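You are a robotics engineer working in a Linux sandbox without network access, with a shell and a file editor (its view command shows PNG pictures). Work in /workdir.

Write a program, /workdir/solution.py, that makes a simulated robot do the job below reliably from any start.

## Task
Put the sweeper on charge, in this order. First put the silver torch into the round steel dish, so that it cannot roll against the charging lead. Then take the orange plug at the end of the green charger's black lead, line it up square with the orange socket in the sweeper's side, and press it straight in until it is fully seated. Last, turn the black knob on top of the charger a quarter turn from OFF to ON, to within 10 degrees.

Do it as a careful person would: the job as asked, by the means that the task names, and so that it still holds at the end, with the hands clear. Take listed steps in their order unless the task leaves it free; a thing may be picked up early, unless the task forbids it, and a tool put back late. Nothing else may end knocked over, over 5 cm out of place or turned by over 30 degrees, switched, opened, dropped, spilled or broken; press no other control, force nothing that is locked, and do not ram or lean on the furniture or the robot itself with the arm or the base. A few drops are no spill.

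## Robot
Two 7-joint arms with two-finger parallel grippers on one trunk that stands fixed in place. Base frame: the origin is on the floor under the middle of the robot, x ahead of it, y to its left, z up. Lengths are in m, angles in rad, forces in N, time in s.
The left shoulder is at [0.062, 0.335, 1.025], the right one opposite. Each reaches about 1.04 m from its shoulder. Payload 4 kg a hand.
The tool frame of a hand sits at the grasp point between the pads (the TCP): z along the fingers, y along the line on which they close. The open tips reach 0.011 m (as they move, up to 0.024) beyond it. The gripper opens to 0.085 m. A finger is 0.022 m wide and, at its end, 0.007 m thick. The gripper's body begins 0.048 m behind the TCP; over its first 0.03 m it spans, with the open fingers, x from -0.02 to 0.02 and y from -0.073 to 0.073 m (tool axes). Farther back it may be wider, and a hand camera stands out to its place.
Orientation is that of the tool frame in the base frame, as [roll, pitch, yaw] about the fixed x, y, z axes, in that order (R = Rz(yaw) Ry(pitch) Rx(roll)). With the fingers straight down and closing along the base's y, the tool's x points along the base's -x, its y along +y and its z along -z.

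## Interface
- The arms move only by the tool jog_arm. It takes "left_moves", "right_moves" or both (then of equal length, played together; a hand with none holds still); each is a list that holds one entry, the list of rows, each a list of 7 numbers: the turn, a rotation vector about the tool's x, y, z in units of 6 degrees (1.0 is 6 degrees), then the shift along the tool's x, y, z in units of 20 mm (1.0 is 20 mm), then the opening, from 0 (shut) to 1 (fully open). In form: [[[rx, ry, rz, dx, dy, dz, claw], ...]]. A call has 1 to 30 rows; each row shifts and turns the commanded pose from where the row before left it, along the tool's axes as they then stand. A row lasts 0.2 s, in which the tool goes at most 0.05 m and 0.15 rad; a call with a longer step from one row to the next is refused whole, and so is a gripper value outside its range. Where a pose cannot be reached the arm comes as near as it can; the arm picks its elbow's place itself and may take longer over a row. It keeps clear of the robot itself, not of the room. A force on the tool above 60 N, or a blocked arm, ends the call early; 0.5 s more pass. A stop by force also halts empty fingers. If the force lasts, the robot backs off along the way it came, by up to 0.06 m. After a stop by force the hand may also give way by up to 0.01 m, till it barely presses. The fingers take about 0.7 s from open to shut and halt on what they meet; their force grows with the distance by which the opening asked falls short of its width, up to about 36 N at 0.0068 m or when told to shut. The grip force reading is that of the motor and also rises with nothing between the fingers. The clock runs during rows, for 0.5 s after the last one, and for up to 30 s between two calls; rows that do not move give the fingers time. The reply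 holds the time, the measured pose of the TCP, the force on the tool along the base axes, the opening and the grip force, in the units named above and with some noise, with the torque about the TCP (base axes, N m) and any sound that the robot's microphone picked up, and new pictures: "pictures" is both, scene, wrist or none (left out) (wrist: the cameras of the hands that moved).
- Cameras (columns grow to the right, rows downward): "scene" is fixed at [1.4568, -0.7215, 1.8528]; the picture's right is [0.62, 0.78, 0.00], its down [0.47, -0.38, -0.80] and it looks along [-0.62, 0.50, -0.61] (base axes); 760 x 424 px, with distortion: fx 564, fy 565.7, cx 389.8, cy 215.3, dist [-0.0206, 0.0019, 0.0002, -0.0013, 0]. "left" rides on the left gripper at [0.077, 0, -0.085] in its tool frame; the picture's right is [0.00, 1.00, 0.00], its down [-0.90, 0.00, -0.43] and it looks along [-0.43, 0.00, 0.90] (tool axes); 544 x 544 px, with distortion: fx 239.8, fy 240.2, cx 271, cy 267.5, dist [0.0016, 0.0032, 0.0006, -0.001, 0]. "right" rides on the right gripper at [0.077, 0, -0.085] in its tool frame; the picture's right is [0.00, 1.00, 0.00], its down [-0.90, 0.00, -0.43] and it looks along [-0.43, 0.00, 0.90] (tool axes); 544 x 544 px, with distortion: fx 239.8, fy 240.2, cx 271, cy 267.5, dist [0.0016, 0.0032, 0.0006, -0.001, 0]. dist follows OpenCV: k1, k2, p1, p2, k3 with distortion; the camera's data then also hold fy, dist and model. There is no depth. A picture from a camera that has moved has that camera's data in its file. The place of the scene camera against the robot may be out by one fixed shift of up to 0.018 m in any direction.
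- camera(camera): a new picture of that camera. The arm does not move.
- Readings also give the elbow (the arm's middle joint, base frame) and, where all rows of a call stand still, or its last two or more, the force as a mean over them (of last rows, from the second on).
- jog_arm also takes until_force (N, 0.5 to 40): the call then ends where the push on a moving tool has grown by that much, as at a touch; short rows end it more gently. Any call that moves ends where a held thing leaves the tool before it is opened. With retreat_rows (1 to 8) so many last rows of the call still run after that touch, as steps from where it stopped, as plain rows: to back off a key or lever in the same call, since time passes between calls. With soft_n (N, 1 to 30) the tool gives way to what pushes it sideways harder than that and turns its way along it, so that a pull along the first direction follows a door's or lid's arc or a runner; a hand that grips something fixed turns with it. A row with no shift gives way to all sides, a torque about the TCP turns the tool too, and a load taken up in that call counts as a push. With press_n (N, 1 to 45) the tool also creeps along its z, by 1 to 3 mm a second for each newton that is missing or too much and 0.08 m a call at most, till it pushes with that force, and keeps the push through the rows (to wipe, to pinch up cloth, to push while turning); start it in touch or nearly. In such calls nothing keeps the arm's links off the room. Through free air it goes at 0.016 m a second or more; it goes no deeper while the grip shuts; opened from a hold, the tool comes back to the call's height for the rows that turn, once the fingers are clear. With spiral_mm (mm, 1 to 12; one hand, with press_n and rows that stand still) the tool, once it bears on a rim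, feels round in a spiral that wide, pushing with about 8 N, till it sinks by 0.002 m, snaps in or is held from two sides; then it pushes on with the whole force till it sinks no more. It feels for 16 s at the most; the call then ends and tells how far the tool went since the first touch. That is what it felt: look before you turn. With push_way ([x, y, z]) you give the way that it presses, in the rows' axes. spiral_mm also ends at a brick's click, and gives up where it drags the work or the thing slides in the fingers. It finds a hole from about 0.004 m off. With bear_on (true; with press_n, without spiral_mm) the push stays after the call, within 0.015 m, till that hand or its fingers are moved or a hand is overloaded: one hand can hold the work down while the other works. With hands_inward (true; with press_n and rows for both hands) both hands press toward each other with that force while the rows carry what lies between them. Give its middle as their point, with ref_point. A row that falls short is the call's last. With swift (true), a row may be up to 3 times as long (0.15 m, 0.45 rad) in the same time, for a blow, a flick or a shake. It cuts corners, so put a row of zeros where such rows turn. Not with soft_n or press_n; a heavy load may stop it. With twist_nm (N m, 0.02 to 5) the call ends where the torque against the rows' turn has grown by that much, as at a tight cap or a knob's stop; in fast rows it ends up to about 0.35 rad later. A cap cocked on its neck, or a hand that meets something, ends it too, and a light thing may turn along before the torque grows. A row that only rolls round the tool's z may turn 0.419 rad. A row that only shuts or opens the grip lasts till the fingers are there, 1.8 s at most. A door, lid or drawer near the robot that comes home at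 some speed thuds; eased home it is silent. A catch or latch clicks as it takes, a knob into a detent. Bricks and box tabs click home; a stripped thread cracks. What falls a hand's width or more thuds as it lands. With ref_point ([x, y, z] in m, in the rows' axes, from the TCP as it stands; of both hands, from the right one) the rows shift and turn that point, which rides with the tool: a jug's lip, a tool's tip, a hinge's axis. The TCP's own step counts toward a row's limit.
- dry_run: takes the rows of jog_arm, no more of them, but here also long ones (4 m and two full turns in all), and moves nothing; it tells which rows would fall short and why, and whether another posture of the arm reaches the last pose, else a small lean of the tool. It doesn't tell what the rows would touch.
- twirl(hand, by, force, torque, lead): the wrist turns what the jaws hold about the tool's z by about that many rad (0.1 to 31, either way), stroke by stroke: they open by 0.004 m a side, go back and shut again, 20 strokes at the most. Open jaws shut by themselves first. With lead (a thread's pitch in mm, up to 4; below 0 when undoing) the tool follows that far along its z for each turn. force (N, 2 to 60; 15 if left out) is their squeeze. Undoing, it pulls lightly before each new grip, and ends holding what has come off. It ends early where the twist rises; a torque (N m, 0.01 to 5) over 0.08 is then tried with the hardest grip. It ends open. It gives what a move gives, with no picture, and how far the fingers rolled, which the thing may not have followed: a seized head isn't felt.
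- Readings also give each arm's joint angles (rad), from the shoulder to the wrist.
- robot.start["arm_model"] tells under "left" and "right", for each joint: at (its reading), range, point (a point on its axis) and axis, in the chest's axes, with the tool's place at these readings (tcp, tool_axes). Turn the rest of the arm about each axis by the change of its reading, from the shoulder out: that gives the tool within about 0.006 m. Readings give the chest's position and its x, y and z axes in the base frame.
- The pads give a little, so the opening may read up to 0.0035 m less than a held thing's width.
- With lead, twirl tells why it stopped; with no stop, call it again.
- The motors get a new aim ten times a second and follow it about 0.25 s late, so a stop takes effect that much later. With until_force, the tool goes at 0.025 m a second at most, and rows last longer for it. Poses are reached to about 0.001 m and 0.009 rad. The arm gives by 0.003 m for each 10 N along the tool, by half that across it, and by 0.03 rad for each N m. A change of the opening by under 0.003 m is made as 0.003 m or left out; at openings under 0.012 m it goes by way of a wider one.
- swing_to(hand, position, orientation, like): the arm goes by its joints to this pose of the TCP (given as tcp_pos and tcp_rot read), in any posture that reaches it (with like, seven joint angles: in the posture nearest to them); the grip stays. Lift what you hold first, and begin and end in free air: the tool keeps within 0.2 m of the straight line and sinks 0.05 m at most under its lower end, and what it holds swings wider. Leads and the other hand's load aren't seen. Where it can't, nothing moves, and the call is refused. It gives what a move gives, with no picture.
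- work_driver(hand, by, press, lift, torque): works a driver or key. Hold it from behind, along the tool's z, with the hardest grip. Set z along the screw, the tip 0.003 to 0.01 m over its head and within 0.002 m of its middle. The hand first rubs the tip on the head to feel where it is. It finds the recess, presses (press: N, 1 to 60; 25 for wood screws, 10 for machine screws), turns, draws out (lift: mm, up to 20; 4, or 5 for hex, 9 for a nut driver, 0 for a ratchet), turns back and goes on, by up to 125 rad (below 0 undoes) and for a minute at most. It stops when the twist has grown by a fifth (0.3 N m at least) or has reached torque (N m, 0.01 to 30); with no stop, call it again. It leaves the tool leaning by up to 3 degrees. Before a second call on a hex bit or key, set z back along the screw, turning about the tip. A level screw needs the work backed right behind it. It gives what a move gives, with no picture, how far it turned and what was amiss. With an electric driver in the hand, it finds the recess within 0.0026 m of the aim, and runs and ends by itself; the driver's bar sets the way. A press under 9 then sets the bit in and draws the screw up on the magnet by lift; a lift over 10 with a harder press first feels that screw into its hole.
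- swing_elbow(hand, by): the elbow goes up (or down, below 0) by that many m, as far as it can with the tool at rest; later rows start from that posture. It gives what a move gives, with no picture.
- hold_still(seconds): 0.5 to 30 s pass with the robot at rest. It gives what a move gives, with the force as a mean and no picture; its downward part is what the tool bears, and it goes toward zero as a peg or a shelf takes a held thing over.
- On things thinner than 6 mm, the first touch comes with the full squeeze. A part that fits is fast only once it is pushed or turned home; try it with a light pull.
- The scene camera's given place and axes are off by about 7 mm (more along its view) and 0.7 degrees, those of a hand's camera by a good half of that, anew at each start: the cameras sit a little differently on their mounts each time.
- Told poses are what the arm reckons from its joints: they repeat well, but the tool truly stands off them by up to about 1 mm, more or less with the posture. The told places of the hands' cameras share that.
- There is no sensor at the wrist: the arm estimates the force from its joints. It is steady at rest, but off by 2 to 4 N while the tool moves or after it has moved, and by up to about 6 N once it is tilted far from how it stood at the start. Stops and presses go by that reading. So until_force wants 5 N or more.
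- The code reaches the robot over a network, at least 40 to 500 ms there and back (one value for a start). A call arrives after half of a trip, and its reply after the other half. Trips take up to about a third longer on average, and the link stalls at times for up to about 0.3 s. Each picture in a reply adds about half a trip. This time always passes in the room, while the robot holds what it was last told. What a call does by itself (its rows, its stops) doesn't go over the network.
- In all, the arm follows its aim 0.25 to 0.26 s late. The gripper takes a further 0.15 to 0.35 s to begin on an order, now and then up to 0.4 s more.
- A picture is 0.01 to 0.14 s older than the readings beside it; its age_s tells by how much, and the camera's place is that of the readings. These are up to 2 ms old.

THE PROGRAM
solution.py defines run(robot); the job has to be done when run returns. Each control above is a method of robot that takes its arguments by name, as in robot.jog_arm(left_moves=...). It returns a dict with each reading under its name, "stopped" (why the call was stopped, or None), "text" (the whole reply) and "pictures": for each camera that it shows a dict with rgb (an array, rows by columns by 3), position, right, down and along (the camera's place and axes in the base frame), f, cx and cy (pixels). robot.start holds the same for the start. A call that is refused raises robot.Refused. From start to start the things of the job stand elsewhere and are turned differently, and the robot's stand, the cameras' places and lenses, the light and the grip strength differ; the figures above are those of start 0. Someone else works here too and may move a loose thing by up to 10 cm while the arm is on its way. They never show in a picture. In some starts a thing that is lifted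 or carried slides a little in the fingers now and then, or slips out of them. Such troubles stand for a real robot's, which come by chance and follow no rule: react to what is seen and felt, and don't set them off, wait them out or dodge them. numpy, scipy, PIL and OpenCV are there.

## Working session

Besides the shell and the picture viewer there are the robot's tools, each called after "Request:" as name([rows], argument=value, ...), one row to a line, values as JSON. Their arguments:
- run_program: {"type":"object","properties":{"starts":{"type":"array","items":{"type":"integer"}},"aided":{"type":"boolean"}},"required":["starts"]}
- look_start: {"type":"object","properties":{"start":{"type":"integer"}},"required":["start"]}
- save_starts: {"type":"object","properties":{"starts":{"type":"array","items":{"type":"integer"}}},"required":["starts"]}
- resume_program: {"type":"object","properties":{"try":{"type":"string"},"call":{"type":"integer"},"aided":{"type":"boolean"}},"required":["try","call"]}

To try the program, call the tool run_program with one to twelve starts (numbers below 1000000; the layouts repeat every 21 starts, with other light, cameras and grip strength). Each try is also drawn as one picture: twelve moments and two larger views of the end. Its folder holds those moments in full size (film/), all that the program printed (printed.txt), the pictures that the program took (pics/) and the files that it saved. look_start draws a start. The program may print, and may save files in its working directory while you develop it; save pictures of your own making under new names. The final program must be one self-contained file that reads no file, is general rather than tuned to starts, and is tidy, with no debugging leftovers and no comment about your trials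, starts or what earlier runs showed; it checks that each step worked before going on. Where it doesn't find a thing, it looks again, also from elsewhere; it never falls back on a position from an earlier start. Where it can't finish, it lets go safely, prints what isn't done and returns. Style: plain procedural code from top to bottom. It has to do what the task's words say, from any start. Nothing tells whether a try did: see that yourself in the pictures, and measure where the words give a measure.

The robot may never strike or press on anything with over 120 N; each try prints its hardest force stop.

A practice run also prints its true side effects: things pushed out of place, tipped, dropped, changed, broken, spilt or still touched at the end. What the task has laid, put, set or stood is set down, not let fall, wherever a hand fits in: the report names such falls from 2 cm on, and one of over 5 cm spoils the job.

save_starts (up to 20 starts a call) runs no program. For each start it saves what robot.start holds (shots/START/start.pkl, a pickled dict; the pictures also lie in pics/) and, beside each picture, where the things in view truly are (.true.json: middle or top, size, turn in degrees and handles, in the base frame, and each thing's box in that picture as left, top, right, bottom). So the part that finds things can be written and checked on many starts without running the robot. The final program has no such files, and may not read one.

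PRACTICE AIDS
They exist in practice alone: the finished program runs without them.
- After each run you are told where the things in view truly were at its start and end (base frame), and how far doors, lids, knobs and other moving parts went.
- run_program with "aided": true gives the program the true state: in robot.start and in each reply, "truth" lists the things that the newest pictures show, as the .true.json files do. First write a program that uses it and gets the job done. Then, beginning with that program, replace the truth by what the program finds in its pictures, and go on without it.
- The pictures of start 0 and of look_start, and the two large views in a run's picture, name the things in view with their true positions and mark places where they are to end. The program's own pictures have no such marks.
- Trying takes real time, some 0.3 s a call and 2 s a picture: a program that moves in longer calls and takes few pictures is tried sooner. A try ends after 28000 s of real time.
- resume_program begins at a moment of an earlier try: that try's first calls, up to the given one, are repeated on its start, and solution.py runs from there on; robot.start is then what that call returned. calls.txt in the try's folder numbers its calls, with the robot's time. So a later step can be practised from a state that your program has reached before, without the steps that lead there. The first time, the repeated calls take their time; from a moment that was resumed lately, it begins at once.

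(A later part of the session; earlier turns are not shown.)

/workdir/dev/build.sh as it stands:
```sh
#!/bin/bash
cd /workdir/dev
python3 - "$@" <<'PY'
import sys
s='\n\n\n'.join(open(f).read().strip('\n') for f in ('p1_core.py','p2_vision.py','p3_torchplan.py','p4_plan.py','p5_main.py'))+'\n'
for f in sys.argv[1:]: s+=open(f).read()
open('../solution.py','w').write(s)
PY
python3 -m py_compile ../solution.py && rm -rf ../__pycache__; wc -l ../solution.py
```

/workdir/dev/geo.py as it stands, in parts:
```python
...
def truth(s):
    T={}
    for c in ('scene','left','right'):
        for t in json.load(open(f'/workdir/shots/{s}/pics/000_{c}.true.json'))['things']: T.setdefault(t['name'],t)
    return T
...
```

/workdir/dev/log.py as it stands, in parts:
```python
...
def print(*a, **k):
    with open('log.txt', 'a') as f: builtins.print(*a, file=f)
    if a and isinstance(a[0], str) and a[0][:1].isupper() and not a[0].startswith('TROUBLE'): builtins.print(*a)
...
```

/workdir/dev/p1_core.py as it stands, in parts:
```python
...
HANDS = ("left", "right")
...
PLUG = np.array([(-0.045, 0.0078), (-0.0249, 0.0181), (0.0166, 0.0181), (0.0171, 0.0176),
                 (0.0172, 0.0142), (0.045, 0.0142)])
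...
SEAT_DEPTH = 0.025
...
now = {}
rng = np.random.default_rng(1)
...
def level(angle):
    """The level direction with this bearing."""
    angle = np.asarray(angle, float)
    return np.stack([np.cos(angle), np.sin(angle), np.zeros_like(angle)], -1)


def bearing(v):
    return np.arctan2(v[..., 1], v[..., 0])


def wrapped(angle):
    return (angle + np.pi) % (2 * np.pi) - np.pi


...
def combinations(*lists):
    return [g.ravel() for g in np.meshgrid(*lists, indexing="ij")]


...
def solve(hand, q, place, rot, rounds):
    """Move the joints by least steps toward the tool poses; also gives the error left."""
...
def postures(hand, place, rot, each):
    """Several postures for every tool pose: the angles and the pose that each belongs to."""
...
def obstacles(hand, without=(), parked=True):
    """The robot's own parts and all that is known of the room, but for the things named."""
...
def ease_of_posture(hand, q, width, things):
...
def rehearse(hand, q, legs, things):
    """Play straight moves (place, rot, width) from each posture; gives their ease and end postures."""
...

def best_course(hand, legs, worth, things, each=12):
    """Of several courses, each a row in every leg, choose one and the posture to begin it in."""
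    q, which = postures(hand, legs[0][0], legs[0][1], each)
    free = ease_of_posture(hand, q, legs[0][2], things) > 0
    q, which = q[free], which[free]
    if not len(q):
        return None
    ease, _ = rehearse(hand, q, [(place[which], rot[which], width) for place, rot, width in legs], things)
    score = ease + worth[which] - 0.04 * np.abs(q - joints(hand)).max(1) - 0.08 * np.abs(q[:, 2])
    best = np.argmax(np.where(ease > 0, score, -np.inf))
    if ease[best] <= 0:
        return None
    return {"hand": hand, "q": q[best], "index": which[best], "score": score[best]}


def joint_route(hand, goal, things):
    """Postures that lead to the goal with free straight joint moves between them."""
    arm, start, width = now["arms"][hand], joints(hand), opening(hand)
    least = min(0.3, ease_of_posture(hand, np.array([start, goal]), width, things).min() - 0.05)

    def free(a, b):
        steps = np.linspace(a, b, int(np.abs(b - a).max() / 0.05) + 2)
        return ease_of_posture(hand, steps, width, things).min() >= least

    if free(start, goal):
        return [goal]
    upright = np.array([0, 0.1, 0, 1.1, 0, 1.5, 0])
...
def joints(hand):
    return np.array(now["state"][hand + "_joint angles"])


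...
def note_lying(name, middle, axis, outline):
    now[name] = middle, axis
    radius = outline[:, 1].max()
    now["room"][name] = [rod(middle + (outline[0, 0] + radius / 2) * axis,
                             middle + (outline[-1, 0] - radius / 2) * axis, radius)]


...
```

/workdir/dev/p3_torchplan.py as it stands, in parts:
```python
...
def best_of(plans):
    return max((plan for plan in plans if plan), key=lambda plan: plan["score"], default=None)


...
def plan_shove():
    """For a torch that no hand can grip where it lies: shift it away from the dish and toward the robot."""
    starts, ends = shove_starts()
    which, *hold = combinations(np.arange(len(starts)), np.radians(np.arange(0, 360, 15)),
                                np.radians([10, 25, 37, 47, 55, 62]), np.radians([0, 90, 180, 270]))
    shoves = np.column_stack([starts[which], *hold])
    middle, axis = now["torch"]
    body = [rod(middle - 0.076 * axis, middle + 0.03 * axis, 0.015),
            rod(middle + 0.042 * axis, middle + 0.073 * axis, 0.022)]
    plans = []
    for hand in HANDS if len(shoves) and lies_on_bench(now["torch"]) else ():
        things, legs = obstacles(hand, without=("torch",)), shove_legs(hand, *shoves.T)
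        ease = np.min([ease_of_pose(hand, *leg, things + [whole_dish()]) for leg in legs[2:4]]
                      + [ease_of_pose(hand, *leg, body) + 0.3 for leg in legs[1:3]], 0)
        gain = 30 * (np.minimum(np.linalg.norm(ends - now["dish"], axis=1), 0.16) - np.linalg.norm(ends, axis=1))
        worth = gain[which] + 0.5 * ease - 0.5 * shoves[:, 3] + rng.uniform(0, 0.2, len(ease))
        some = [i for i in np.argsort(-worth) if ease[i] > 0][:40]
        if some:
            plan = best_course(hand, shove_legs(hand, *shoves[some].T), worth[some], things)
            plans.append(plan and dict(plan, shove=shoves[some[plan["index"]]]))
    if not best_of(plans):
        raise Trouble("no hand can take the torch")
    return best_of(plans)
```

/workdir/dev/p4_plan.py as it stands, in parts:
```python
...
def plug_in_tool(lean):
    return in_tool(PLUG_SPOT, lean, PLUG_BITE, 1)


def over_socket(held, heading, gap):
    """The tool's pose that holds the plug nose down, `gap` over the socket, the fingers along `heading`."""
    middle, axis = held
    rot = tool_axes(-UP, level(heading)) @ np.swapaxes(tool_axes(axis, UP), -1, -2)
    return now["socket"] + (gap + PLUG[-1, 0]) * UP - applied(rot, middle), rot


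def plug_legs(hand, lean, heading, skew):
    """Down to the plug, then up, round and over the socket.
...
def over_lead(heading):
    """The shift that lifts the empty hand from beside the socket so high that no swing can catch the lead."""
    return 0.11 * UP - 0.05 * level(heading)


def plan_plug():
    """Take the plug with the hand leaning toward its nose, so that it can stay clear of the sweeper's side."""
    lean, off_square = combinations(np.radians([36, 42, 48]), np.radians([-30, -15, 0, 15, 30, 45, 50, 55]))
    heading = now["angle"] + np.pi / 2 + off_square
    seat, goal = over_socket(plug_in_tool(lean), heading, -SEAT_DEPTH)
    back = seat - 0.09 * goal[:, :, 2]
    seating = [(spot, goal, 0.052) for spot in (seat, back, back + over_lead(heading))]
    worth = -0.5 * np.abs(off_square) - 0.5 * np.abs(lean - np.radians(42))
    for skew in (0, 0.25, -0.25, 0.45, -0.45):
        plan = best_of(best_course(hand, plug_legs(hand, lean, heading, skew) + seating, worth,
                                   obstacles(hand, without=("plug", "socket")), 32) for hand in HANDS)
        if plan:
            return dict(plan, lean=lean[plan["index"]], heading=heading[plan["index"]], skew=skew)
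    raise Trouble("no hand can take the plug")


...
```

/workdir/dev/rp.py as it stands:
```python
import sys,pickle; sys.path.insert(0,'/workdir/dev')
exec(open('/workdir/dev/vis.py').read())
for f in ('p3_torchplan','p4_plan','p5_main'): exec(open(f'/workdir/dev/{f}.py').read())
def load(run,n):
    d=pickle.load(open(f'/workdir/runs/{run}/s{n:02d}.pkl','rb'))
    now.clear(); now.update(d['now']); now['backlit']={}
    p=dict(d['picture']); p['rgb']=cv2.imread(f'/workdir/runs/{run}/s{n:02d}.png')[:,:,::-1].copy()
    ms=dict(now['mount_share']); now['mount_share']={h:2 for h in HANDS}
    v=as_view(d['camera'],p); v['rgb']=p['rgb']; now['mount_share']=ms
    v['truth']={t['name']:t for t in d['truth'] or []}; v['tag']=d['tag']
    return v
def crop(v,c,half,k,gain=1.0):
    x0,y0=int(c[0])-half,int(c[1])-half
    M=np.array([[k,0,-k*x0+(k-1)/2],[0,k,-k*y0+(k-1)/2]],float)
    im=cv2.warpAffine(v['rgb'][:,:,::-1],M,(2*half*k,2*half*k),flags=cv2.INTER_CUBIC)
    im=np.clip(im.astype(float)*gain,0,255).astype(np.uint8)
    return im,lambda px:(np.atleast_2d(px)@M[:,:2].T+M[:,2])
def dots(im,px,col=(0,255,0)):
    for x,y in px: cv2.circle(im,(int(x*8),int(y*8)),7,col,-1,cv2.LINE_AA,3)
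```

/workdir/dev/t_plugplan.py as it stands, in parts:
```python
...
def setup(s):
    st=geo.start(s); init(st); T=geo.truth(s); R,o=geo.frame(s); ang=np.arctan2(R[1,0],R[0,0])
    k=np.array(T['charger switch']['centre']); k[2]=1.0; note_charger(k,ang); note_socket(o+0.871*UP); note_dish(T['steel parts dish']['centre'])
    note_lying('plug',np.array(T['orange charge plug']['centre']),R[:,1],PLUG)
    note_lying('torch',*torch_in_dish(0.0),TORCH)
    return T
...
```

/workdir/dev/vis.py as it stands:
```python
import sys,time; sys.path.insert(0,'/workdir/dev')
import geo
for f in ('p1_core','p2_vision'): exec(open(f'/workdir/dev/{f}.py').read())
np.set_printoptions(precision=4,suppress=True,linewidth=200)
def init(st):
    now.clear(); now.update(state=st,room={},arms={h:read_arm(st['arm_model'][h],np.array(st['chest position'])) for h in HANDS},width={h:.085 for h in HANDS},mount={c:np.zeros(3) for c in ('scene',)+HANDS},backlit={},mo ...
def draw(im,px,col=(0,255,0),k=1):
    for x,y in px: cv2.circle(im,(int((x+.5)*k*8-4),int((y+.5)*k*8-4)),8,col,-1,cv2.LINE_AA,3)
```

```bash
cd /workdir; cat > dev/t_plugrob.py <<'E'
import sys
args=sys.argv[1:]; sys.argv=sys.argv[:1]
exec(open('/workdir/dev/t_plugplan.py').read())
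r2=np.random.default_rng(5)
for s in map(int,args):
    out=[]
    for rep in range(3):
        setup(s); m,a=now['plug']
        note_lying('plug',m+r2.normal(0,.003,3)*[1,1,0],level(bearing(a)+r2.normal(0,.015)),PLUG)
        t=time.time(); p=plan_plug(); t=time.time()-t; hand=p['hand']
        things=obstacles(hand,('plug','socket')); es=[]
        for k in range(8):
            note_lying('plug',m+r2.normal(0,.001,3)*[1,1,0],level(bearing(a)+r2.normal(0,.015)),PLUG)
            legs=[(x[None],y[None],w) for x,y,w in plug_legs(hand,p['lean'],p['heading'],p['skew'])]
            es.append(rehearse(hand,p['q']+r2.normal(0,.03,7),legs,things)[0][0])
        out.append('%s %2.0f/%3.0f sc %.2f fail %d min %.1f t%.1f'%(hand[0],np.degrees(p['lean']),np.degrees(wrapped(p['heading']-now['angle']-np.pi/2)),p['score'],sum(e<=-.2 for e in es),min(es),t))
    print(s,' | '.join(out),flush=True)
E
(python3 dev/t_plugrob.py 0 1 2 3 4 5 6 7 8 9 10 > /tmp/a.txt &  python3 dev/t_plugrob.py 11 12 13 14 15 16 17 18 19 20 > /tmp/b.txt; wait); cat /tmp/a.txt /tmp/b.txt
```

```text
0 l 42/  0 sc 0.55 fail 0 min 0.6 t6.9 | l 42/  0 sc 0.53 fail 0 min 0.7 t7.1 | l 42/  0 sc 0.55 fail 0 min 0.7 t7.2
1 l 42/  0 sc 0.54 fail 0 min 0.7 t7.0 | l 42/  0 sc 0.54 fail 0 min 0.6 t6.2 | l 42/  0 sc 0.51 fail 0 min 0.6 t6.6
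2 l 42/ 55 sc -0.12 fail 0 min 0.7 t2.9 | l 42/ 55 sc -0.12 fail 0 min 0.7 t2.7 | l 42/ 55 sc -0.12 fail 0 min 0.7 t2.9
3 l 36/  0 sc 0.44 fail 0 min 0.7 t6.1 | l 36/  0 sc 0.44 fail 0 min 0.7 t6.1 | l 36/  0 sc 0.41 fail 0 min 0.6 t6.2
4 l 36/  0 sc 0.45 fail 0 min 0.7 t6.1 | l 36/  0 sc 0.36 fail 0 min 0.6 t6.2 | l 36/  0 sc 0.44 fail 0 min 0.6 t5.9
5 l 36/  0 sc 0.44 fail 0 min 0.6 t5.4 | l 36/  0 sc 0.45 fail 0 min 0.7 t5.6 | l 36/  0 sc 0.44 fail 0 min 0.6 t5.6
6 l 42/ 45 sc 0.16 fail 0 min 0.7 t3.4 | l 42/ 45 sc 0.16 fail 0 min 0.7 t3.4 | l 42/ 45 sc 0.16 fail 0 min 0.7 t3.5
7 l 36/  0 sc 0.45 fail 0 min 0.7 t6.4 | l 36/  0 sc 0.44 fail 0 min 0.6 t6.2 | l 36/  0 sc 0.46 fail 0 min 0.7 t5.9
8 l 42/  0 sc 0.49 fail 0 min 0.6 t6.8 | l 42/  0 sc 0.52 fail 0 min 0.7 t7.1 | l 42/  0 sc 0.48 fail 0 min 0.6 t7.2
9 l 42/  0 sc 0.53 fail 0 min 0.7 t7.3 | l 42/  0 sc 0.53 fail 0 min 0.7 t7.4 | l 42/  0 sc 0.52 fail 0 min 0.7 t7.3
10 l 42/ 55 sc -0.09 fail 0 min 0.7 t3.7 | l 42/ 55 sc -0.07 fail 0 min 0.5 t3.5 | l 42/ 55 sc -0.08 fail 0 min 0.6 t3.3
11 l 42/  0 sc 0.54 fail 0 min 0.7 t7.2 | l 42/  0 sc 0.51 fail 0 min 0.7 t7.0 | l 42/  0 sc 0.54 fail 0 min 0.7 t6.7
12 l 42/  0 sc 0.54 fail 0 min 0.7 t8.1 | l 42/  0 sc 0.54 fail 0 min 0.7 t8.0 | l 42/  0 sc 0.53 fail 0 min 0.7 t7.5
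13 l 42/  0 sc 0.50 fail 0 min -0.1 t5.9 | l 42/  0 sc 0.52 fail 0 min 0.7 t6.6 | l 42/  0 sc 0.49 fail 0 min 0.2 t6.1
14 l 42/  0 sc 0.45 fail 0 min 0.3 t5.8 | l 42/  0 sc 0.55 fail 0 min 0.4 t6.4 | l 42/  0 sc 0.51 fail 0 min 0.4 t6.0
15 l 42/  0 sc 0.56 fail 0 min 0.7 t7.8 | l 42/  0 sc 0.57 fail 0 min 0.7 t7.5 | l 42/  0 sc 0.57 fail 0 min 0.7 t7.4
16 l 36/ 15 sc 0.33 fail 0 min 0.0 t4.8 | l 36/  0 sc 0.15 fail 0 min 0.1 t5.2 | l 36/ 15 sc 0.28 fail 0 min -0.0 t5.5
17 l 36/  0 sc 0.46 fail 0 min 0.4 t7.0 | l 36/  0 sc 0.44 fail 0 min 0.4 t6.9 | l 36/  0 sc 0.46 fail 0 min -0.1 t6.9
18 l 42/ 45 sc 0.17 fail 0 min 0.7 t3.2 | l 42/ 45 sc 0.14 fail 0 min 0.7 t3.4 | l 42/ 45 sc 0.17 fail 0 min 0.7 t3.5
19 l 42/  0 sc 0.51 fail 0 min 0.7 t7.7 | l 42/  0 sc 0.54 fail 0 min 0.7 t7.7 | l 42/  0 sc 0.50 fail 0 min 0.7 t7.9
20 l 42/  0 sc 0.53 fail 1 min -0.4 t6.7 | l 42/  0 sc 0.55 fail 0 min 0.5 t6.3 | l 42/  0 sc 0.54 fail 0 min 0.7 t6.8
```

```bash
cd /workdir; cat > /tmp/t58b.py <<'E'
exec(open('/workdir/dev/rp.py').read())
import geo
np.set_printoptions(precision=3, suppress=True, linewidth=200)
print(geo.truth(16)['charger switch']['centre'], geo.truth(37)['charger switch']['centre'])
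v=load('033_start58',7)
print(now['knob'],np.degrees(now['angle']),now['socket'],now['plug'])
lean, off_square = combinations(np.radians([36, 42, 48]), np.radians([-30, -15, 0, 15, 30, 45, 50, 55]))
heading = now["angle"] + np.pi / 2 + off_square
seat, goal = over_socket(plug_in_tool(lean), heading, -SEAT_DEPTH)
back = seat - 0.09 * goal[:, :, 2]
seating = [(spot, goal, 0.052) for spot in (seat, back, back + over_lead(heading))]
for hand in HANDS:
    things=obstacles(hand, without=("plug", "socket"))
    legs=plug_legs(hand, lean, heading, 0) + seating
    q, which = postures(hand, legs[0][0], legs[0][1], 32)
    free = ease_of_posture(hand, q, legs[0][2], things) > 0
    q, which = q[free], which[free]
    ease,_=rehearse(hand, q, [(place[which], rot[which], width) for place, rot, width in legs], things)
    e2=np.min([rehearse(hand, q+rng.normal(0,.04,q.shape), [(place[which], rot[which], width) for place, rot, width in legs], things)[0] for _ in range(3)],0)
    for i in range(len(lean)):
        k=which==i
        if k.any() and ease[k].max()>-1: print(hand,np.degrees([lean[i],off_square[i]]),'n',k.sum(),'ok',(ease[k]>0).sum(),'best %.2f'%ease[k].max(),'robust %.2f'%np.minimum(ease,e2)[k].max())
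E
python3 /tmp/t58b.py
```

```text
[0.396, -0.176, 1.01] [0.396, -0.176, 1.01]
[ 0.395 -0.174  1.   ] -44.70634293085014 [0.515 0.43  0.871] (array([0.65 , 0.146, 0.918]), array([ 0.709,  0.706, -0.   ]))Traceback (most recent call last):
  File "/tmp/t58b.py", line 18, in <module>
    ease,_=rehearse(hand, q, [(place[which], rot[which], width) for place, rot, width in legs], things)
           ~~~~~~~~^^^^^^^^^^^^^^^^^^^^^^^^^^^^^^^^^^^^^^^^^^^^^^^^^^^^^^^^^^^^^^^^^^^^^^^^^^^^^^^^^^^^
  File "<string>", line 258, in rehearse
    return umr_maximum(a, axis, None, out, keepdims, initial, where)
ValueError: zero-size array to reduction operation maximum which has no identity
```

```bash
cd /workdir; sed -i 's/^    ease,_=rehearse(hand, q, /    if not len(q): print(hand,"none"); continue\n    ease,_=rehearse(hand, q, /' /tmp/t58b.py; python3 /tmp/t58b.py
```

```text
[0.396, -0.176, 1.01] [0.396, -0.176, 1.01]
[ 0.395 -0.174  1.   ] -44.70634293085014 [0.515 0.43  0.871] (array([0.65 , 0.146, 0.918]), array([ 0.709,  0.706, -0.   ]))
left none
right [36. 45.] n 29 ok 6 best 0.57 robust 0.48
right [36. 50.] n 25 ok 7 best 0.61 robust 0.60
right [36. 55.] n 26 ok 12 best 0.50 robust 0.50
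right [42. 45.] n 32 ok 0 best -0.11 robust -0.15
right [42. 50.] n 29 ok 5 best 0.57 robust 0.54
right [48. 45.] n 31 ok 0 best -0.32 robust -0.38
```

```bash
cd /workdir; python3 - <<'E'
p='dev/p1_core.py'
s=open(p).read()
a=s.index('def best_course'); b=s.index('def joint_route')
s=s[:a]+'''def best_course(hand, legs, worth, things, each=12):
    """Of several courses, each a row in every leg, choose one and the posture to begin it in.

    The arm picks its elbow's place itself, so a course that needs the elbow just so counts for less.
    """
    def ease_from(q, which):
        return rehearse(hand, q, [(place[which], rot[which], width) for place, rot, width in legs], things)[0]

    q, which = postures(hand, legs[0][0], legs[0][1], each)
    free = ease_of_posture(hand, q, legs[0][2], things) > 0
    q, which = q[free], which[free]
    if not len(q):
        return None
    ease = ease_from(q, which)
    score = ease + worth[which] - 0.04 * np.abs(q - joints(hand)).max(1) - 0.08 * np.abs(q[:, 2])
    some = [i for i in np.argsort(-score) if ease[i] > 0][:24]
    if not some:
        return None
    q, which, ease, score = q[some], which[some], ease[some], score[some]
    for roll in (-0.12, 0.12):
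        elbow_moved, _ = solve(hand, q + roll * np.eye(7)[2], legs[0][0][which], legs[0][1][which], 4)
        score -= 0.3 * np.clip(ease - ease_from(elbow_moved, which) - 0.1, 0, 1)
    return {"hand": hand, "q": q[score.argmax()], "index": which[score.argmax()], "score": score.max()}


'''+s[b:]
open(p,'w').write(s)
E
cat > /tmp/t58c.py <<'E'
exec(open('/workdir/dev/rp.py').read())
r2=np.random.default_rng(5)
v=load('033_start58',7)
m=np.array([0.654,0.145,0.918]); a=level(np.radians(45))
for rep in range(8):
    note_lying('plug',m+r2.normal(0,.003,3)*[1,1,0],level(bearing(a)+r2.normal(0,.015)),PLUG)
    t=time.time(); p=plan_plug(); t=time.time()-t; hand=p['hand']
    things=obstacles(hand,('plug','socket')); es=[]
    for k in range(10):
        note_lying('plug',m+r2.normal(0,.001,3)*[1,1,0],level(bearing(a)+r2.normal(0,.015)),PLUG)
        legs=[(x[None],y[None],w) for x,y,w in plug_legs(hand,p['lean'],p['heading'],p['skew'])]
        es.append(rehearse(hand,p['q']+r2.normal(0,.02,7),legs,things)[0][0])
    print('%s %2.0f/%3.0f sc %.2f fail %d min %.1f t%.1f'%(hand[0],np.degrees(p['lean']),np.degrees(wrapped(p['heading']-now['angle']-np.pi/2)),p['score'],sum(e<=-.2 for e in es),min(es),t),np.round(p['q'],2),flush=True)
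E
python3 /tmp/t58c.py > /tmp/new.txt & 
sed 's#^v=load#exec(open("/workdir/dev/final_v2.py").read())\nv=load#' /tmp/t58c.py > /tmp/t58d.py; python3 /tmp/t58d.py > /tmp/old.txt; wait; echo old; cat /tmp/old.txt; echo new; cat /tmp/new.txt
```

```text
old
r 36/ 50 sc 0.03 fail 0 min 0.5 t3.6 [ 0.63  0.53  0.03  1.37 -0.21  0.63  0.31]
r 42/ 50 sc 0.03 fail 1 min -2.0 t3.4 [ 0.47  0.49 -0.19  1.53 -0.11  0.4   0.28]
r 42/ 50 sc 0.03 fail 0 min 0.3 t3.6 [ 0.43  0.5  -0.24  1.53 -0.06  0.41  0.25]
r 36/ 45 sc 0.02 fail 5 min -26.6 t3.7 [ 0.77  0.54  0.27  1.37 -0.41  0.67  0.44]
r 42/ 50 sc 0.05 fail 5 min -17.7 t3.7 [ 0.61  0.48 -0.01  1.54 -0.24  0.41  0.34]
r 36/ 50 sc 0.04 fail 0 min 0.4 t3.7 [ 0.63  0.53  0.02  1.36 -0.19  0.64  0.29]
r 36/ 50 sc 0.03 fail 0 min 0.6 t3.5 [ 0.69  0.53  0.11  1.37 -0.25  0.64  0.31]
r 42/ 50 sc 0.04 fail 2 min -19.1 t3.4 [ 0.56  0.49 -0.08  1.53 -0.18  0.4   0.3 ]
new
r 36/ 50 sc 0.03 fail 0 min 0.5 t4.1 [ 0.63  0.53  0.03  1.37 -0.21  0.63  0.31]
r 42/ 50 sc 0.03 fail 1 min -2.0 t3.9 [ 0.47  0.49 -0.19  1.53 -0.11  0.4   0.28]
r 42/ 50 sc 0.03 fail 0 min 0.3 t4.3 [ 0.43  0.5  -0.24  1.53 -0.06  0.41  0.25]
r 36/ 50 sc 0.01 fail 0 min 0.6 t4.3 [ 0.7   0.53  0.15  1.36 -0.3   0.65  0.37]
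r 42/ 50 sc 0.05 fail 5 min -17.7 t4.2 [ 0.61  0.48 -0.01  1.54 -0.24  0.41  0.34]
r 36/ 50 sc 0.04 fail 0 min 0.4 t4.2 [ 0.63  0.53  0.02  1.36 -0.19  0.64  0.29]
r 36/ 50 sc 0.03 fail 0 min 0.6 t4.0 [ 0.69  0.53  0.11  1.37 -0.25  0.64  0.31]
r 42/ 50 sc 0.04 fail 2 min -19.1 t3.9 [ 0.56  0.49 -0.08  1.53 -0.18  0.4   0.3 ]
```

```bash
cd /workdir; python3 - <<'E'
old=open('dev/final_v2.py').read()
body=old[old.index('def best_course'):old.index('def joint_route')]
p='dev/p1_core.py'
s=open(p).read()
s=s[:s.index('def best_course')]+body+s[s.index('def joint_route'):]
open(p,'w').write(s)
E
cat > /tmp/t58e.py <<'E'
exec(open('/workdir/dev/rp.py').read())
v=load('033_start58',7)
m=np.array([0.654,0.145,0.918]); hand='right'
things=obstacles(hand,('plug','socket'))
for lean,off,q in ((42,50,[0.61,0.48,-0.01,1.54,-0.24,0.41,0.34]),(36,50,[0.63,0.53,0.03,1.37,-0.21,0.63,0.31]),(36,45,[0.63,0.53,0.03,1.37,-0.21,0.63,0.31]),(36,55,[0.63,0.53,0.03,1.37,-0.21,0.63,0.31])):
  print(lean,off)
  for dx in (-0.005,0,0.005):
    es=[]
    for yaw in np.arange(41,50,1.0):
        note_lying('plug',m+[dx,-dx,0],level(np.radians(yaw)),PLUG)
        legs=[(x[None],y[None],w) for x,y,w in plug_legs(hand,np.radians(lean),now['angle']+np.pi/2+np.radians(off),0)]
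        es.append(rehearse(hand,q,legs,things)[0][0])
    print('  ',dx,np.round(np.maximum(es,-9),2))
E
python3 /tmp/t58e.py
```

```text
42 50
   -0.005 [ 0.26  0.36  0.46  0.58  0.56 -9.   -9.   -9.   -9.  ]
   0 [ 0.3   0.4   0.52  0.57  0.15 -9.   -9.   -9.   -2.9 ]
   0.005 [ 0.35  0.46  0.58  0.56 -2.04 -9.   -9.   -3.41 -6.64]
36 50
   -0.005 [0.15 0.25 0.35 0.47 0.61 0.61 0.6  0.58 0.57]
   0 [0.2  0.3  0.41 0.54 0.61 0.6  0.59 0.58 0.56]
   0.005 [ 0.25  0.36  0.48  0.61  0.61  0.59  0.58  0.57 -2.64]
36 45
   -0.005 [-0.45 -0.35 -0.23 -0.11  0.03  0.19  0.35  0.48  0.57]
   0 [-0.4  -0.29 -0.17 -0.04  0.11  0.27  0.42  0.55  0.22]
   0.005 [-0.35 -0.23 -0.11  0.03  0.19  0.35  0.48  0.57 -6.02]
36 55
   -0.005 [0.65 0.64 0.63 0.62 0.61 0.6  0.59 0.58 0.56]
   0 [0.64 0.63 0.62 0.62 0.61 0.6  0.58 0.57 0.56]
   0.005 [0.64 0.63 0.62 0.61 0.6  0.59 0.58 0.56 0.54]
```

```bash
cd /workdir; python3 - <<'E'
p='dev/p1_core.py'
s=open(p).read()
a=s.index('def best_course'); b=s.index('def joint_route')
s=s[:a]+'''def best_course(hand, legs, worth, things, each=12, variants=()):
    """Of several courses, each a row in every leg, choose one and the posture to begin it in.

    A course counts for less where it does worse in its `variants`, as it may turn out after a closer look.
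    """
    def ease_along(legs, q, which):
        return rehearse(hand, q, [(place[which], rot[which], width) for place, rot, width in legs], things)[0]

    q, which = postures(hand, legs[0][0], legs[0][1], each)
    free = ease_of_posture(hand, q, legs[0][2], things) > 0
    q, which = q[free], which[free]
    if not len(q):
        return None
    ease = ease_along(legs, q, which)
    score = ease + worth[which] - 0.04 * np.abs(q - joints(hand)).max(1) - 0.08 * np.abs(q[:, 2])
    some = [i for i in np.argsort(-score) if ease[i] > 0][:40]
    if not some:
        return None
    q, which, ease, score = q[some], which[some], ease[some], score[some]
    for variant in variants:
        score -= 0.5 * np.clip(ease - ease_along(variant, q, which), 0, 1)
    return {"hand": hand, "q": q[score.argmax()], "index": which[score.argmax()], "score": score.max()}


'''+s[b:]
open(p,'w').write(s)
p='dev/p4_plan.py'
s=open(p).read()
old='''        plan = best_of(best_course(hand, plug_legs(hand, lean, heading, skew) + seating, worth,
                                   obstacles(hand, without=("plug", "socket")), 32) for hand in HANDS)
        if plan:
            return dict(plan, lean=lean[plan["index"]], heading=heading[plan["index"]], skew=skew)
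'''
new='''        plans = []
        for hand in HANDS:
            legs, *variants = (plug_legs(hand, lean, heading, skew + error) + seating for error in (0, -0.05, 0.05))
            plans.append(best_course(hand, legs, worth, obstacles(hand, without=("plug", "socket")), 32, variants))
        plan = best_of(plans)
        if plan:
            return dict(plan, lean=lean[plan["index"]], heading=heading[plan["index"]], skew=skew)
'''
assert old in s
open(p,'w').write(s.replace(old,new))
E
python3 /tmp/t58c.py > /tmp/new.txt & python3 dev/t_plugrob.py 2 6 10 13 14 16 17 18 20 0 > /tmp/a.txt; wait; cat /tmp/new.txt /tmp/a.txt
```

```text
r 36/ 50 sc -0.11 fail 0 min 0.5 t4.0 [ 0.63  0.53  0.03  1.37 -0.21  0.63  0.31]
r 36/ 50 sc -0.09 fail 0 min 0.5 t4.0 [ 0.61  0.53  0.01  1.37 -0.2   0.64  0.32]
r 36/ 55 sc -0.12 fail 0 min 0.6 t4.2 [ 0.61  0.53  0.02  1.36 -0.22  0.64  0.34]
r 36/ 55 sc -0.12 fail 0 min 0.6 t4.4 [ 0.61  0.53 -0.01  1.36 -0.16  0.63  0.27]
r 36/ 50 sc -0.09 fail 0 min 0.5 t4.3 [ 0.76  0.53  0.22  1.37 -0.35  0.65  0.38]
r 36/ 50 sc -0.09 fail 0 min 0.6 t4.2 [ 0.68  0.53  0.11  1.36 -0.27  0.64  0.34]
r 36/ 50 sc -0.11 fail 0 min 0.6 t4.0 [ 0.72  0.53  0.16  1.37 -0.29  0.64  0.34]
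r 36/ 50 sc -0.08 fail 1 min -2.1 t4.0 [ 0.72  0.53  0.16  1.37 -0.3   0.65  0.36]
2 l 42/ 55 sc -0.12 fail 0 min 0.7 t2.9 | l 42/ 55 sc -0.12 fail 0 min 0.7 t3.2 | l 42/ 55 sc -0.12 fail 0 min 0.7 t3.2
6 l 42/ 45 sc 0.15 fail 0 min 0.7 t3.9 | l 42/ 45 sc 0.15 fail 0 min 0.7 t3.8 | l 42/ 45 sc 0.15 fail 0 min 0.7 t3.5
10 l 42/ 55 sc -0.09 fail 0 min 0.7 t3.9 | l 42/ 55 sc -0.07 fail 0 min 0.6 t3.9 | l 42/ 55 sc -0.09 fail 0 min 0.7 t3.7
13 l 42/  0 sc 0.50 fail 0 min 0.6 t7.1 | l 42/  0 sc 0.51 fail 0 min 0.7 t7.2 | l 42/  0 sc 0.52 fail 0 min 0.4 t7.1
14 l 42/  0 sc 0.46 fail 0 min 0.4 t6.8 | l 42/  0 sc 0.39 fail 0 min 0.4 t7.0 | l 36/  0 sc 0.44 fail 0 min 0.7 t6.9
16 l 36/ 15 sc 0.33 fail 0 min 0.0 t5.9 | l 36/  0 sc 0.15 fail 0 min 0.1 t6.1 | l 36/ 15 sc 0.27 fail 0 min -0.0 t6.2
17 l 36/  0 sc 0.46 fail 0 min 0.4 t7.6 | l 36/  0 sc 0.40 fail 0 min 0.4 t7.5 | l 36/  0 sc 0.44 fail 0 min -0.1 t8.2
18 l 42/ 45 sc 0.16 fail 0 min 0.7 t3.6 | l 42/ 45 sc 0.14 fail 0 min 0.7 t3.7 | l 42/ 45 sc 0.16 fail 0 min 0.7 t3.6
20 l 42/  0 sc 0.51 fail 0 min -0.2 t7.9 | l 42/  0 sc 0.54 fail 0 min 0.4 t7.6 | l 42/  0 sc 0.50 fail 0 min 0.5 t8.4
0 l 42/  0 sc 0.55 fail 0 min 0.2 t8.4 | l 42/  0 sc 0.55 fail 0 min 0.7 t7.6 | l 42/  0 sc 0.54 fail 0 min 0.7 t8.4
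```

```bash
cd /workdir; dev/build.sh; awk 'length>120' solution.py; cp solution.py dev/final_v3.py; grep -c "pickle\|open(" solution.py
```

```text
1839 ../solution.py
0
```

Request:
run_program(starts=[65,66,67,68,69,70,71,72,73,79])

```text
start 65: the program ran to its end; ended at 178 s after 74 calls; force stops 0; side effects: none; picture: runs/034_start65/film.png
truly, at the start (base frame, m): torch middle [0.675, 0.497, 0.922], turned 26.0 degrees; steel parts dish middle [0.662, 0.655, 0.921], turned -102.0 degrees; orange charge plug middle [0.36, 0.565, 0.918], turned 0.0 degrees; orange charge socket middle [0.065, 0.688, 0.859], turned 0.0 degrees; charger switch middle [0.404, 0.155, 1.01], turned to 0.0 degrees (shut 0.0, open 90.0); charger cord middle [0.398, 0.39, 0.905]
truly, at the end (base frame, m): torch middle [0.641, 0.642, 0.952], turned 30.0 degrees; steel parts dish middle [0.662, 0.655, 0.921], turned -101.0 degrees; orange charge plug middle [0.065, 0.675, 0.891], turned -128.0 degrees; orange charge socket middle [0.065, 0.688, 0.859], turned 0.0 degrees; charger switch middle [0.405, 0.156, 1.01], turned to 90.0 degrees (shut 0.0, open 90.0); charger cord middle [0.283, 0.532, 0.94]
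truly, parts that move: charger switch turns from 0 (shut) to 90 (open) degrees: 0 at the start, 0 to 90 on the way, 90 at the end; blue horn button slides from 0 (shut) to 4 (open) mm: -0 at the start, -0 to -0 on the way, -0 at the end; key switch turns from 0 (shut) to 60 (open) degrees: 0 at the start, 0 to 0 on the way, 0 at the end; red parking brake lever turns from 0 (shut) to 100 (open) degrees: -0 at the start, -0 to -0 on the way, -0 at the end; left drive lever turns from 0 (shut) to 12 (open) degrees: 0.1 at the start, 0.1 to 0.1 on the way, 0.1 at the end; outlet flap turns from 0 (shut) to 85 (open) degrees: -0 at the start, -0 to -0 on the way, -0 at the end
The sweeper is on charge.

start 66: the program ran to its end; ended at 179 s after 75 calls; force stops 0; side effects: none; picture: runs/034_start66/film.png
truly, at the start (base frame, m): torch middle [0.886, -0.173, 0.922], turned -5.0 degrees; steel parts dish middle [0.926, 0.007, 0.921], turned -45.0 degrees; orange charge plug middle [0.689, 0.109, 0.918], turned -45.0 degrees; orange charge socket middle [0.568, 0.405, 0.859], turned -45.0 degrees; charger switch middle [0.431, -0.212, 1.01], turned to 0.0 degrees (shut 0.0, open 90.0); measuring jug middle [0.594, -0.339, 0.972], turned 55.0 degrees; blue horn button middle [0.631, 0.48, 1.155], slid to -0.0 (shut 0.0, open 0.004); charger cord middle [0.593, -0.041, 0.905]
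truly, at the end (base frame, m): torch middle [0.904, 0.003, 0.952], turned 20.0 degrees; steel parts dish middle [0.926, 0.007, 0.921], turned -45.0 degrees; orange charge plug middle [0.559, 0.396, 0.891], turned 132.0 degrees; orange charge socket middle [0.568, 0.405, 0.859], turned -45.0 degrees; charger switch middle [0.432, -0.212, 1.01], turned to 89.9 degrees (shut 0.0, open 90.0); charger cord middle [0.603, 0.126, 0.931]; measuring jug middle [0.594, -0.339, 0.972], turned 55.0 degrees; blue horn button middle [0.631, 0.48, 1.155], slid to -0.0 (shut 0.0, open 0.004)
truly, parts that move: charger switch turns from 0 (shut) to 90 (open) degrees: 0 at the start, 0 to 89.9 on the way, 89.9 at the end; blue horn button slides from 0 (shut) to 4 (open) mm: -0 at the start, -0 to -0 on the way, -0 at the end; left drive lever turns from 0 (shut) to 12 (open) degrees: 0.1 at the start, 0.1 to 0.1 on the way, 0.1 at the end; outlet flap turns from 0 (shut) to 85 (open) degrees: -0 at the start, -0 to -0 on the way, -0 at the end; left cab door turns from 0 (shut) to 100 (open) degrees: 0 at the start, 0 to 0 on the way, 0 at the end
The sweeper is on charge.

start 67: the program ran to its end; ended at 226 s after 95 calls; force stops 0; side effects: none; picture: runs/034_start67/film.png
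truly, at the start (base frame, m): torch middle [0.832, -0.13, 0.922], turned 122.0 degrees; steel parts dish middle [0.998, -0.058, 0.921], turned -72.0 degrees; orange charge plug middle [0.689, 0.109, 0.918], turned -45.0 degrees; orange charge socket middle [0.568, 0.405, 0.859], turned -45.0 degrees; charger switch middle [0.431, -0.212, 1.01], turned to 0.0 degrees (shut 0.0, open 90.0); measuring jug middle [0.594, -0.339, 0.972], turned 55.0 degrees; sweeper key middle [0.594, 0.509, 1.165], turned -45.0 degrees; blue horn button middle [0.631, 0.48, 1.155], slid to -0.0 (shut 0.0, open 0.004)
truly, at the end (base frame, m): torch middle [0.975, -0.066, 0.952], turned 11.0 degrees; steel parts dish middle [0.998, -0.058, 0.921], turned -72.0 degrees; orange charge plug middle [0.559, 0.396, 0.891], turned 131.0 degrees; orange charge socket middle [0.568, 0.405, 0.859], turned -45.0 degrees; charger switch middle [0.432, -0.212, 1.01], turned to 89.5 degrees (shut 0.0, open 90.0); measuring jug middle [0.594, -0.339, 0.972], turned 55.0 degrees; charger cord middle [0.603, 0.126, 0.931]; sweeper key middle [0.594, 0.509, 1.165], turned -45.0 degrees; blue horn button middle [0.631, 0.48, 1.155], slid to -0.0 (shut 0.0, open 0.004)
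truly, parts that move: charger switch turns from 0 (shut) to 90 (open) degrees: 0 at the start, 0 to 89.5 on the way, 89.5 at the end; blue horn button slides from 0 (shut) to 4 (open) mm: -0 at the start, -0 to -0 on the way, -0 at the end; red parking brake lever turns from 0 (shut) to 100 (open) degrees: -0 at the start, -0 to -0 on the way, -0 at the end; left drive lever turns from 0 (shut) to 12 (open) degrees: 0.1 at the start, 0.1 to 0.1 on the way, 0.1 at the end; outlet flap turns from 0 (shut) to 85 (open) degrees: -0 at the start, -0 to -0 on the way, -0 at the end; left cab door turns from 0 (shut) to 100 (open) degrees: 0 at the start, 0 to 0 on the way, 0 at the end
The sweeper is on charge.

start 68: the program ran to its end; ended at 220 s after 95 calls; force stops 0; side effects: none; picture: runs/034_start68/film.png
truly, at the start (base frame, m): torch middle [0.806, -0.141, 0.922], turned 45.0 degrees; steel parts dish middle [0.95, -0.019, 0.921], turned 31.0 degrees; orange charge plug middle [0.689, 0.109, 0.918], turned -45.0 degrees; orange charge socket middle [0.568, 0.405, 0.859], turned -45.0 degrees; charger switch middle [0.431, -0.212, 1.01], turned to 0.0 degrees (shut 0.0, open 90.0); measuring jug middle [0.594, -0.339, 0.972], turned 55.0 degrees; charger cord middle [0.593, -0.041, 0.905]
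truly, at the end (base frame, m): torch middle [0.925, -0.027, 0.952], turned 19.0 degrees; steel parts dish middle [0.95, -0.019, 0.921], turned 31.0 degrees; orange charge plug middle [0.559, 0.396, 0.891], turned 130.0 degrees; orange charge socket middle [0.568, 0.405, 0.859], turned -45.0 degrees; charger switch middle [0.432, -0.212, 1.01], turned to 89.5 degrees (shut 0.0, open 90.0); charger cord middle [0.603, 0.126, 0.931]; measuring jug middle [0.594, -0.339, 0.972], turned 55.0 degrees
truly, parts that move: charger switch turns from 0 (shut) to 90 (open) degrees: 0 at the start, 0 to 89.5 on the way, 89.5 at the end; blue horn button slides from 0 (shut) to 4 (open) mm: -0 at the start, -0 to -0 on the way, -0 at the end; red parking brake lever turns from 0 (shut) to 100 (open) degrees: -0 at the start, -0 to -0 on the way, -0 at the end; left drive lever turns from 0 (shut) to 12 (open) degrees: 0.1 at the start, 0.1 to 0.1 on the way, 0.1 at the end; outlet flap turns from 0 (shut) to 85 (open) degrees: -0 at the start, -0 to -0 on the way, -0 at the end
The sweeper is on charge.

start 69: the program ran to its end; ended at 165 s after 73 calls; force stops 0; side effects: none; picture: runs/034_start69/film.png
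truly, at the start (base frame, m): torch middle [0.763, 0.566, 0.922], turned 172.0 degrees; steel parts dish middle [0.631, 0.727, 0.921], turned -166.0 degrees; orange charge plug middle [0.41, 0.615, 0.918], turned 0.0 degrees; orange charge socket middle [0.115, 0.738, 0.859], turned 0.0 degrees; charger switch middle [0.454, 0.205, 1.01], turned to 0.0 degrees (shut 0.0, open 90.0); charger cord middle [0.448, 0.44, 0.905]
truly, at the end (base frame, m): torch middle [0.648, 0.744, 0.952], turned -131.0 degrees; steel parts dish middle [0.631, 0.727, 0.921], turned -166.0 degrees; orange charge plug middle [0.115, 0.725, 0.891], turned -138.0 degrees; orange charge socket middle [0.115, 0.738, 0.859], turned 0.0 degrees; charger switch middle [0.455, 0.206, 1.01], turned to 89.4 degrees (shut 0.0, open 90.0); charger cord middle [0.336, 0.578, 0.941]
truly, parts that move: charger switch turns from 0 (shut) to 90 (open) degrees: 0 at the start, 0 to 89.4 on the way, 89.4 at the end; left drive lever turns from 0 (shut) to 12 (open) degrees: 0.1 at the start, 0.1 to 0.1 on the way, 0.1 at the end
The sweeper is on charge.

start 70: the program ran to its end; ended at 281 s after 113 calls; force stops 0; side effects: none; picture: runs/034_start70/film.png
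truly, at the start (base frame, m): torch middle [0.829, -0.132, 0.922], turned 73.0 degrees; steel parts dish middle [1.007, -0.035, 0.921], turned 142.0 degrees; orange charge plug middle [0.689, 0.109, 0.918], turned -45.0 degrees; orange charge socket middle [0.568, 0.405, 0.859], turned -45.0 degrees; charger switch middle [0.431, -0.212, 1.01], turned to 0.0 degrees (shut 0.0, open 90.0); sweeper key middle [0.594, 0.509, 1.165], turned -45.0 degrees; blue horn button middle [0.631, 0.48, 1.155], slid to -0.0 (shut 0.0, open 0.004)
truly, at the end (base frame, m): torch middle [0.981, -0.039, 0.952], turned 9.0 degrees; steel parts dish middle [1.007, -0.035, 0.921], turned 142.0 degrees; orange charge plug middle [0.559, 0.396, 0.891], turned 132.0 degrees; orange charge socket middle [0.568, 0.405, 0.859], turned -45.0 degrees; charger switch middle [0.432, -0.212, 1.01], turned to 89.4 degrees (shut 0.0, open 90.0); charger cord middle [0.604, 0.126, 0.931]; sweeper key middle [0.594, 0.509, 1.165], turned -45.0 degrees; blue horn button middle [0.631, 0.48, 1.155], slid to -0.0 (shut 0.0, open 0.004)
truly, parts that move: charger switch turns from 0 (shut) to 90 (open) degrees: 0 at the start, 0 to 89.6 on the way, 89.4 at the end; blue horn button slides from 0 (shut) to 4 (open) mm: -0 at the start, -0 to -0 on the way, -0 at the end; red parking brake lever turns from 0 (shut) to 100 (open) degrees: -0 at the start, -0 to -0 on the way, -0 at the end; left drive lever turns from 0 (shut) to 12 (open) degrees: 0.1 at the start, 0.1 to 0.1 on the way, 0.1 at the end; outlet flap turns from 0 (shut) to 85 (open) degrees: -0 at the start, -0 to -0 on the way, -0 at the end
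Trying again, since the torch slipped out of the fingers.
The sweeper is on charge.

start 71: the program ran to its end; ended at 178 s after 73 calls; force stops 0; side effects: none; picture: runs/034_start71/film.png
truly, at the start (base frame, m): torch middle [0.901, -0.107, 0.922], turned 136.0 degrees; steel parts dish middle [0.952, 0.068, 0.921], turned -133.0 degrees; orange charge plug middle [0.725, 0.144, 0.918], turned -45.0 degrees; orange charge socket middle [0.603, 0.441, 0.859], turned -45.0 degrees; charger switch middle [0.466, -0.176, 1.01], turned to 0.0 degrees (shut 0.0, open 90.0); measuring jug middle [0.629, -0.304, 0.972], turned 55.0 degrees
truly, at the end (base frame, m): torch middle [0.979, 0.059, 0.953], turned 161.0 degrees; steel parts dish middle [0.952, 0.068, 0.921], turned -133.0 degrees; orange charge plug middle [0.594, 0.431, 0.891], turned 131.0 degrees; orange charge socket middle [0.603, 0.441, 0.859], turned -45.0 degrees; charger switch middle [0.467, -0.176, 1.01], turned to 89.8 degrees (shut 0.0, open 90.0); charger cord middle [0.638, 0.162, 0.931]; measuring jug middle [0.629, -0.304, 0.972], turned 55.0 degrees
truly, parts that move: charger switch turns from 0 (shut) to 90 (open) degrees: 0 at the start, 0 to 89.8 on the way, 89.8 at the end; red parking brake lever turns from 0 (shut) to 100 (open) degrees: -0 at the start, -0 to -0 on the way, -0 at the end; left drive lever turns from 0 (shut) to 12 (open) degrees: 0.1 at the start, 0.1 to 0.1 on the way, 0.1 at the end; outlet flap turns from 0 (shut) to 85 (open) degrees: -0 at the start, -0 to -0 on the way, -0 at the end; left cab door turns from 0 (shut) to 100 (open) degrees: 0 at the start, 0 to 0 on the way, 0 at the end
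The sweeper is on charge.

start 72: the program ran to its end; ended at 227 s after 96 calls; force stops 0; side effects: none; picture: runs/034_start72/film.png
truly, at the start (base frame, m): torch middle [0.841, -0.106, 0.922], turned 45.0 degrees; steel parts dish middle [0.953, 0.072, 0.921], turned 122.0 degrees; orange charge plug middle [0.725, 0.144, 0.918], turned -45.0 degrees; orange charge socket middle [0.603, 0.441, 0.859], turned -45.0 degrees; charger switch middle [0.466, -0.176, 1.01], turned to 0.0 degrees (shut 0.0, open 90.0)
truly, at the end (base frame, m): torch middle [0.929, 0.079, 0.952], turned -10.0 degrees; steel parts dish middle [0.953, 0.072, 0.921], turned 122.0 degrees; orange charge plug middle [0.594, 0.431, 0.891], turned 133.0 degrees; orange charge socket middle [0.603, 0.441, 0.859], turned -45.0 degrees; charger switch middle [0.467, -0.176, 1.01], turned to 90.0 degrees (shut 0.0, open 90.0)
truly, parts that move: charger switch turns from 0 (shut) to 90 (open) degrees: 0 at the start, 0 to 90 on the way, 90 at the end; blue horn button slides from 0 (shut) to 4 (open) mm: -0 at the start, -0 to -0 on the way, -0 at the end; red parking brake lever turns from 0 (shut) to 100 (open) degrees: -0 at the start, -0 to -0 on the way, -0 at the end; left drive lever turns from 0 (shut) to 12 (open) degrees: 0.1 at the start, 0.1 to 0.1 on the way, 0.1 at the end; outlet flap turns from 0 (shut) to 85 (open) degrees: -0 at the start, -0 to -0 on the way, -0 at the end
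The sweeper is on charge.

start 73: the program ran to its end; ended at 160 s after 75 calls; force stops 0; side effects: none; picture: runs/034_start73/film.png
truly, at the start (base frame, m): torch middle [0.751, 0.45, 0.922], turned -176.0 degrees; steel parts dish middle [0.616, 0.627, 0.921], turned 11.0 degrees; orange charge plug middle [0.41, 0.515, 0.918], turned 0.0 degrees; orange charge socket middle [0.115, 0.638, 0.859], turned 0.0 degrees; charger switch middle [0.454, 0.105, 1.01], turned to 0.0 degrees (shut 0.0, open 90.0); charger cord middle [0.448, 0.34, 0.905]; blue horn button middle [0.107, 0.735, 1.155], slid to -0.0 (shut 0.0, open 0.004); sweeper key middle [0.06, 0.73, 1.165], turned 0.0 degrees; key switch middle [0.06, 0.73, 1.145], turned to 0.0 degrees (shut 0.0, open 60.0); left cab door middle [0.105, 0.64, 1.581], turned to 0.0 degrees (shut 0.0, open 100.0)
truly, at the end (base frame, m): torch middle [0.626, 0.649, 0.952], turned -111.0 degrees; steel parts dish middle [0.616, 0.627, 0.921], turned 11.0 degrees; orange charge plug middle [0.115, 0.625, 0.891], turned -133.0 degrees; orange charge socket middle [0.115, 0.638, 0.859], turned 0.0 degrees; charger switch middle [0.455, 0.106, 1.01], turned to 90.0 degrees (shut 0.0, open 90.0); charger cord middle [0.335, 0.48, 0.942]; blue horn button middle [0.107, 0.735, 1.155], slid to -0.0 (shut 0.0, open 0.004); sweeper key middle [0.06, 0.73, 1.165], turned 0.0 degrees; key switch middle [0.06, 0.73, 1.145], turned to 0.0 degrees (shut 0.0, open 60.0); left cab door middle [0.105, 0.64, 1.581], turned to 0.0 degrees (shut 0.0, open 100.0)
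truly, parts that move: charger switch turns from 0 (shut) to 90 (open) degrees: 0 at the start, 0 to 90 on the way, 90 at the end; blue horn button slides from 0 (shut) to 4 (open) mm: -0 at the start, -0 to -0 on the way, -0 at the end; key switch turns from 0 (shut) to 60 (open) degrees: 0 at the start, 0 to 0 on the way, 0 at the end; left cab door turns from 0 (shut) to 100 (open) degrees: 0 at the start, 0 to 0 on the way, 0 at the end; red parking brake lever turns from 0 (shut) to 100 (open) degrees: -0 at the start, -0 to -0 on the way, -0 at the end; left drive lever turns from 0 (shut) to 12 (open) degrees: 0.1 at the start, 0.1 to 0.1 on the way, 0.1 at the end; outlet flap turns from 0 (shut) to 85 (open) degrees: -0 at the start, -0 to -0 on the way, -0 at the end
The sweeper is on charge.

start 79: the program ran to its end; ended at 189 s after 78 calls; force stops 0; side effects: none; picture: runs/034_start79/film.png
truly, at the start (base frame, m): torch middle [0.839, -0.092, 0.922], turned 144.0 degrees; steel parts dish middle [0.938, 0.015, 0.921], turned 125.0 degrees; orange charge plug middle [0.654, 0.144, 0.918], turned -45.0 degrees; orange charge socket middle [0.532, 0.441, 0.859], turned -45.0 degrees; charger switch middle [0.396, -0.176, 1.01], turned to 0.0 degrees (shut 0.0, open 90.0); sweeper key middle [0.559, 0.544, 1.165], turned -45.0 degrees; blue horn button middle [0.595, 0.515, 1.155], slid to -0.0 (shut 0.0, open 0.004); measuring jug middle [0.559, -0.304, 0.972], turned 55.0 degrees; key switch middle [0.559, 0.544, 1.145], turned to 0.0 degrees (shut 0.0, open 60.0)
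truly, at the end (base frame, m): torch middle [0.963, 0.002, 0.952], turned 149.0 degrees; steel parts dish middle [0.938, 0.015, 0.921], turned 125.0 degrees; orange charge plug middle [0.523, 0.431, 0.891], turned 134.0 degrees; orange charge socket middle [0.532, 0.441, 0.859], turned -45.0 degrees; charger switch middle [0.396, -0.176, 1.01], turned to 89.7 degrees (shut 0.0, open 90.0); charger cord middle [0.569, 0.162, 0.931]; sweeper key middle [0.559, 0.544, 1.165], turned -45.0 degrees; blue horn button middle [0.595, 0.515, 1.155], slid to -0.0 (shut 0.0, open 0.004); measuring jug middle [0.559, -0.304, 0.972], turned 55.0 degrees; key switch middle [0.559, 0.544, 1.145], turned to 0.0 degrees (shut 0.0, open 60.0)
truly, parts that move: charger switch turns from 0 (shut) to 90 (open) degrees: 0 at the start, 0 to 89.7 on the way, 89.7 at the end; blue horn button slides from 0 (shut) to 4 (open) mm: -0 at the start, -0 to -0 on the way, -0 at the end; key switch turns from 0 (shut) to 60 (open) degrees: 0 at the start, 0 to 0 on the way, 0 at the end; red parking brake lever turns from 0 (shut) to 100 (open) degrees: -0 at the start, -0 to -0 on the way, -0 at the end; left drive lever turns from 0 (shut) to 12 (open) degrees: 0.1 at the start, 0.1 to 0.1 on the way, 0.1 at the end; outlet flap turns from 0 (shut) to 85 (open) degrees: -0 at the start, -0 to -0 on the way, -0 at the end; left cab door turns from 0 (shut) to 100 (open) degrees: 0 at the start, 0 to 0 on the way, 0 at the end
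The sweeper is on charge.
```

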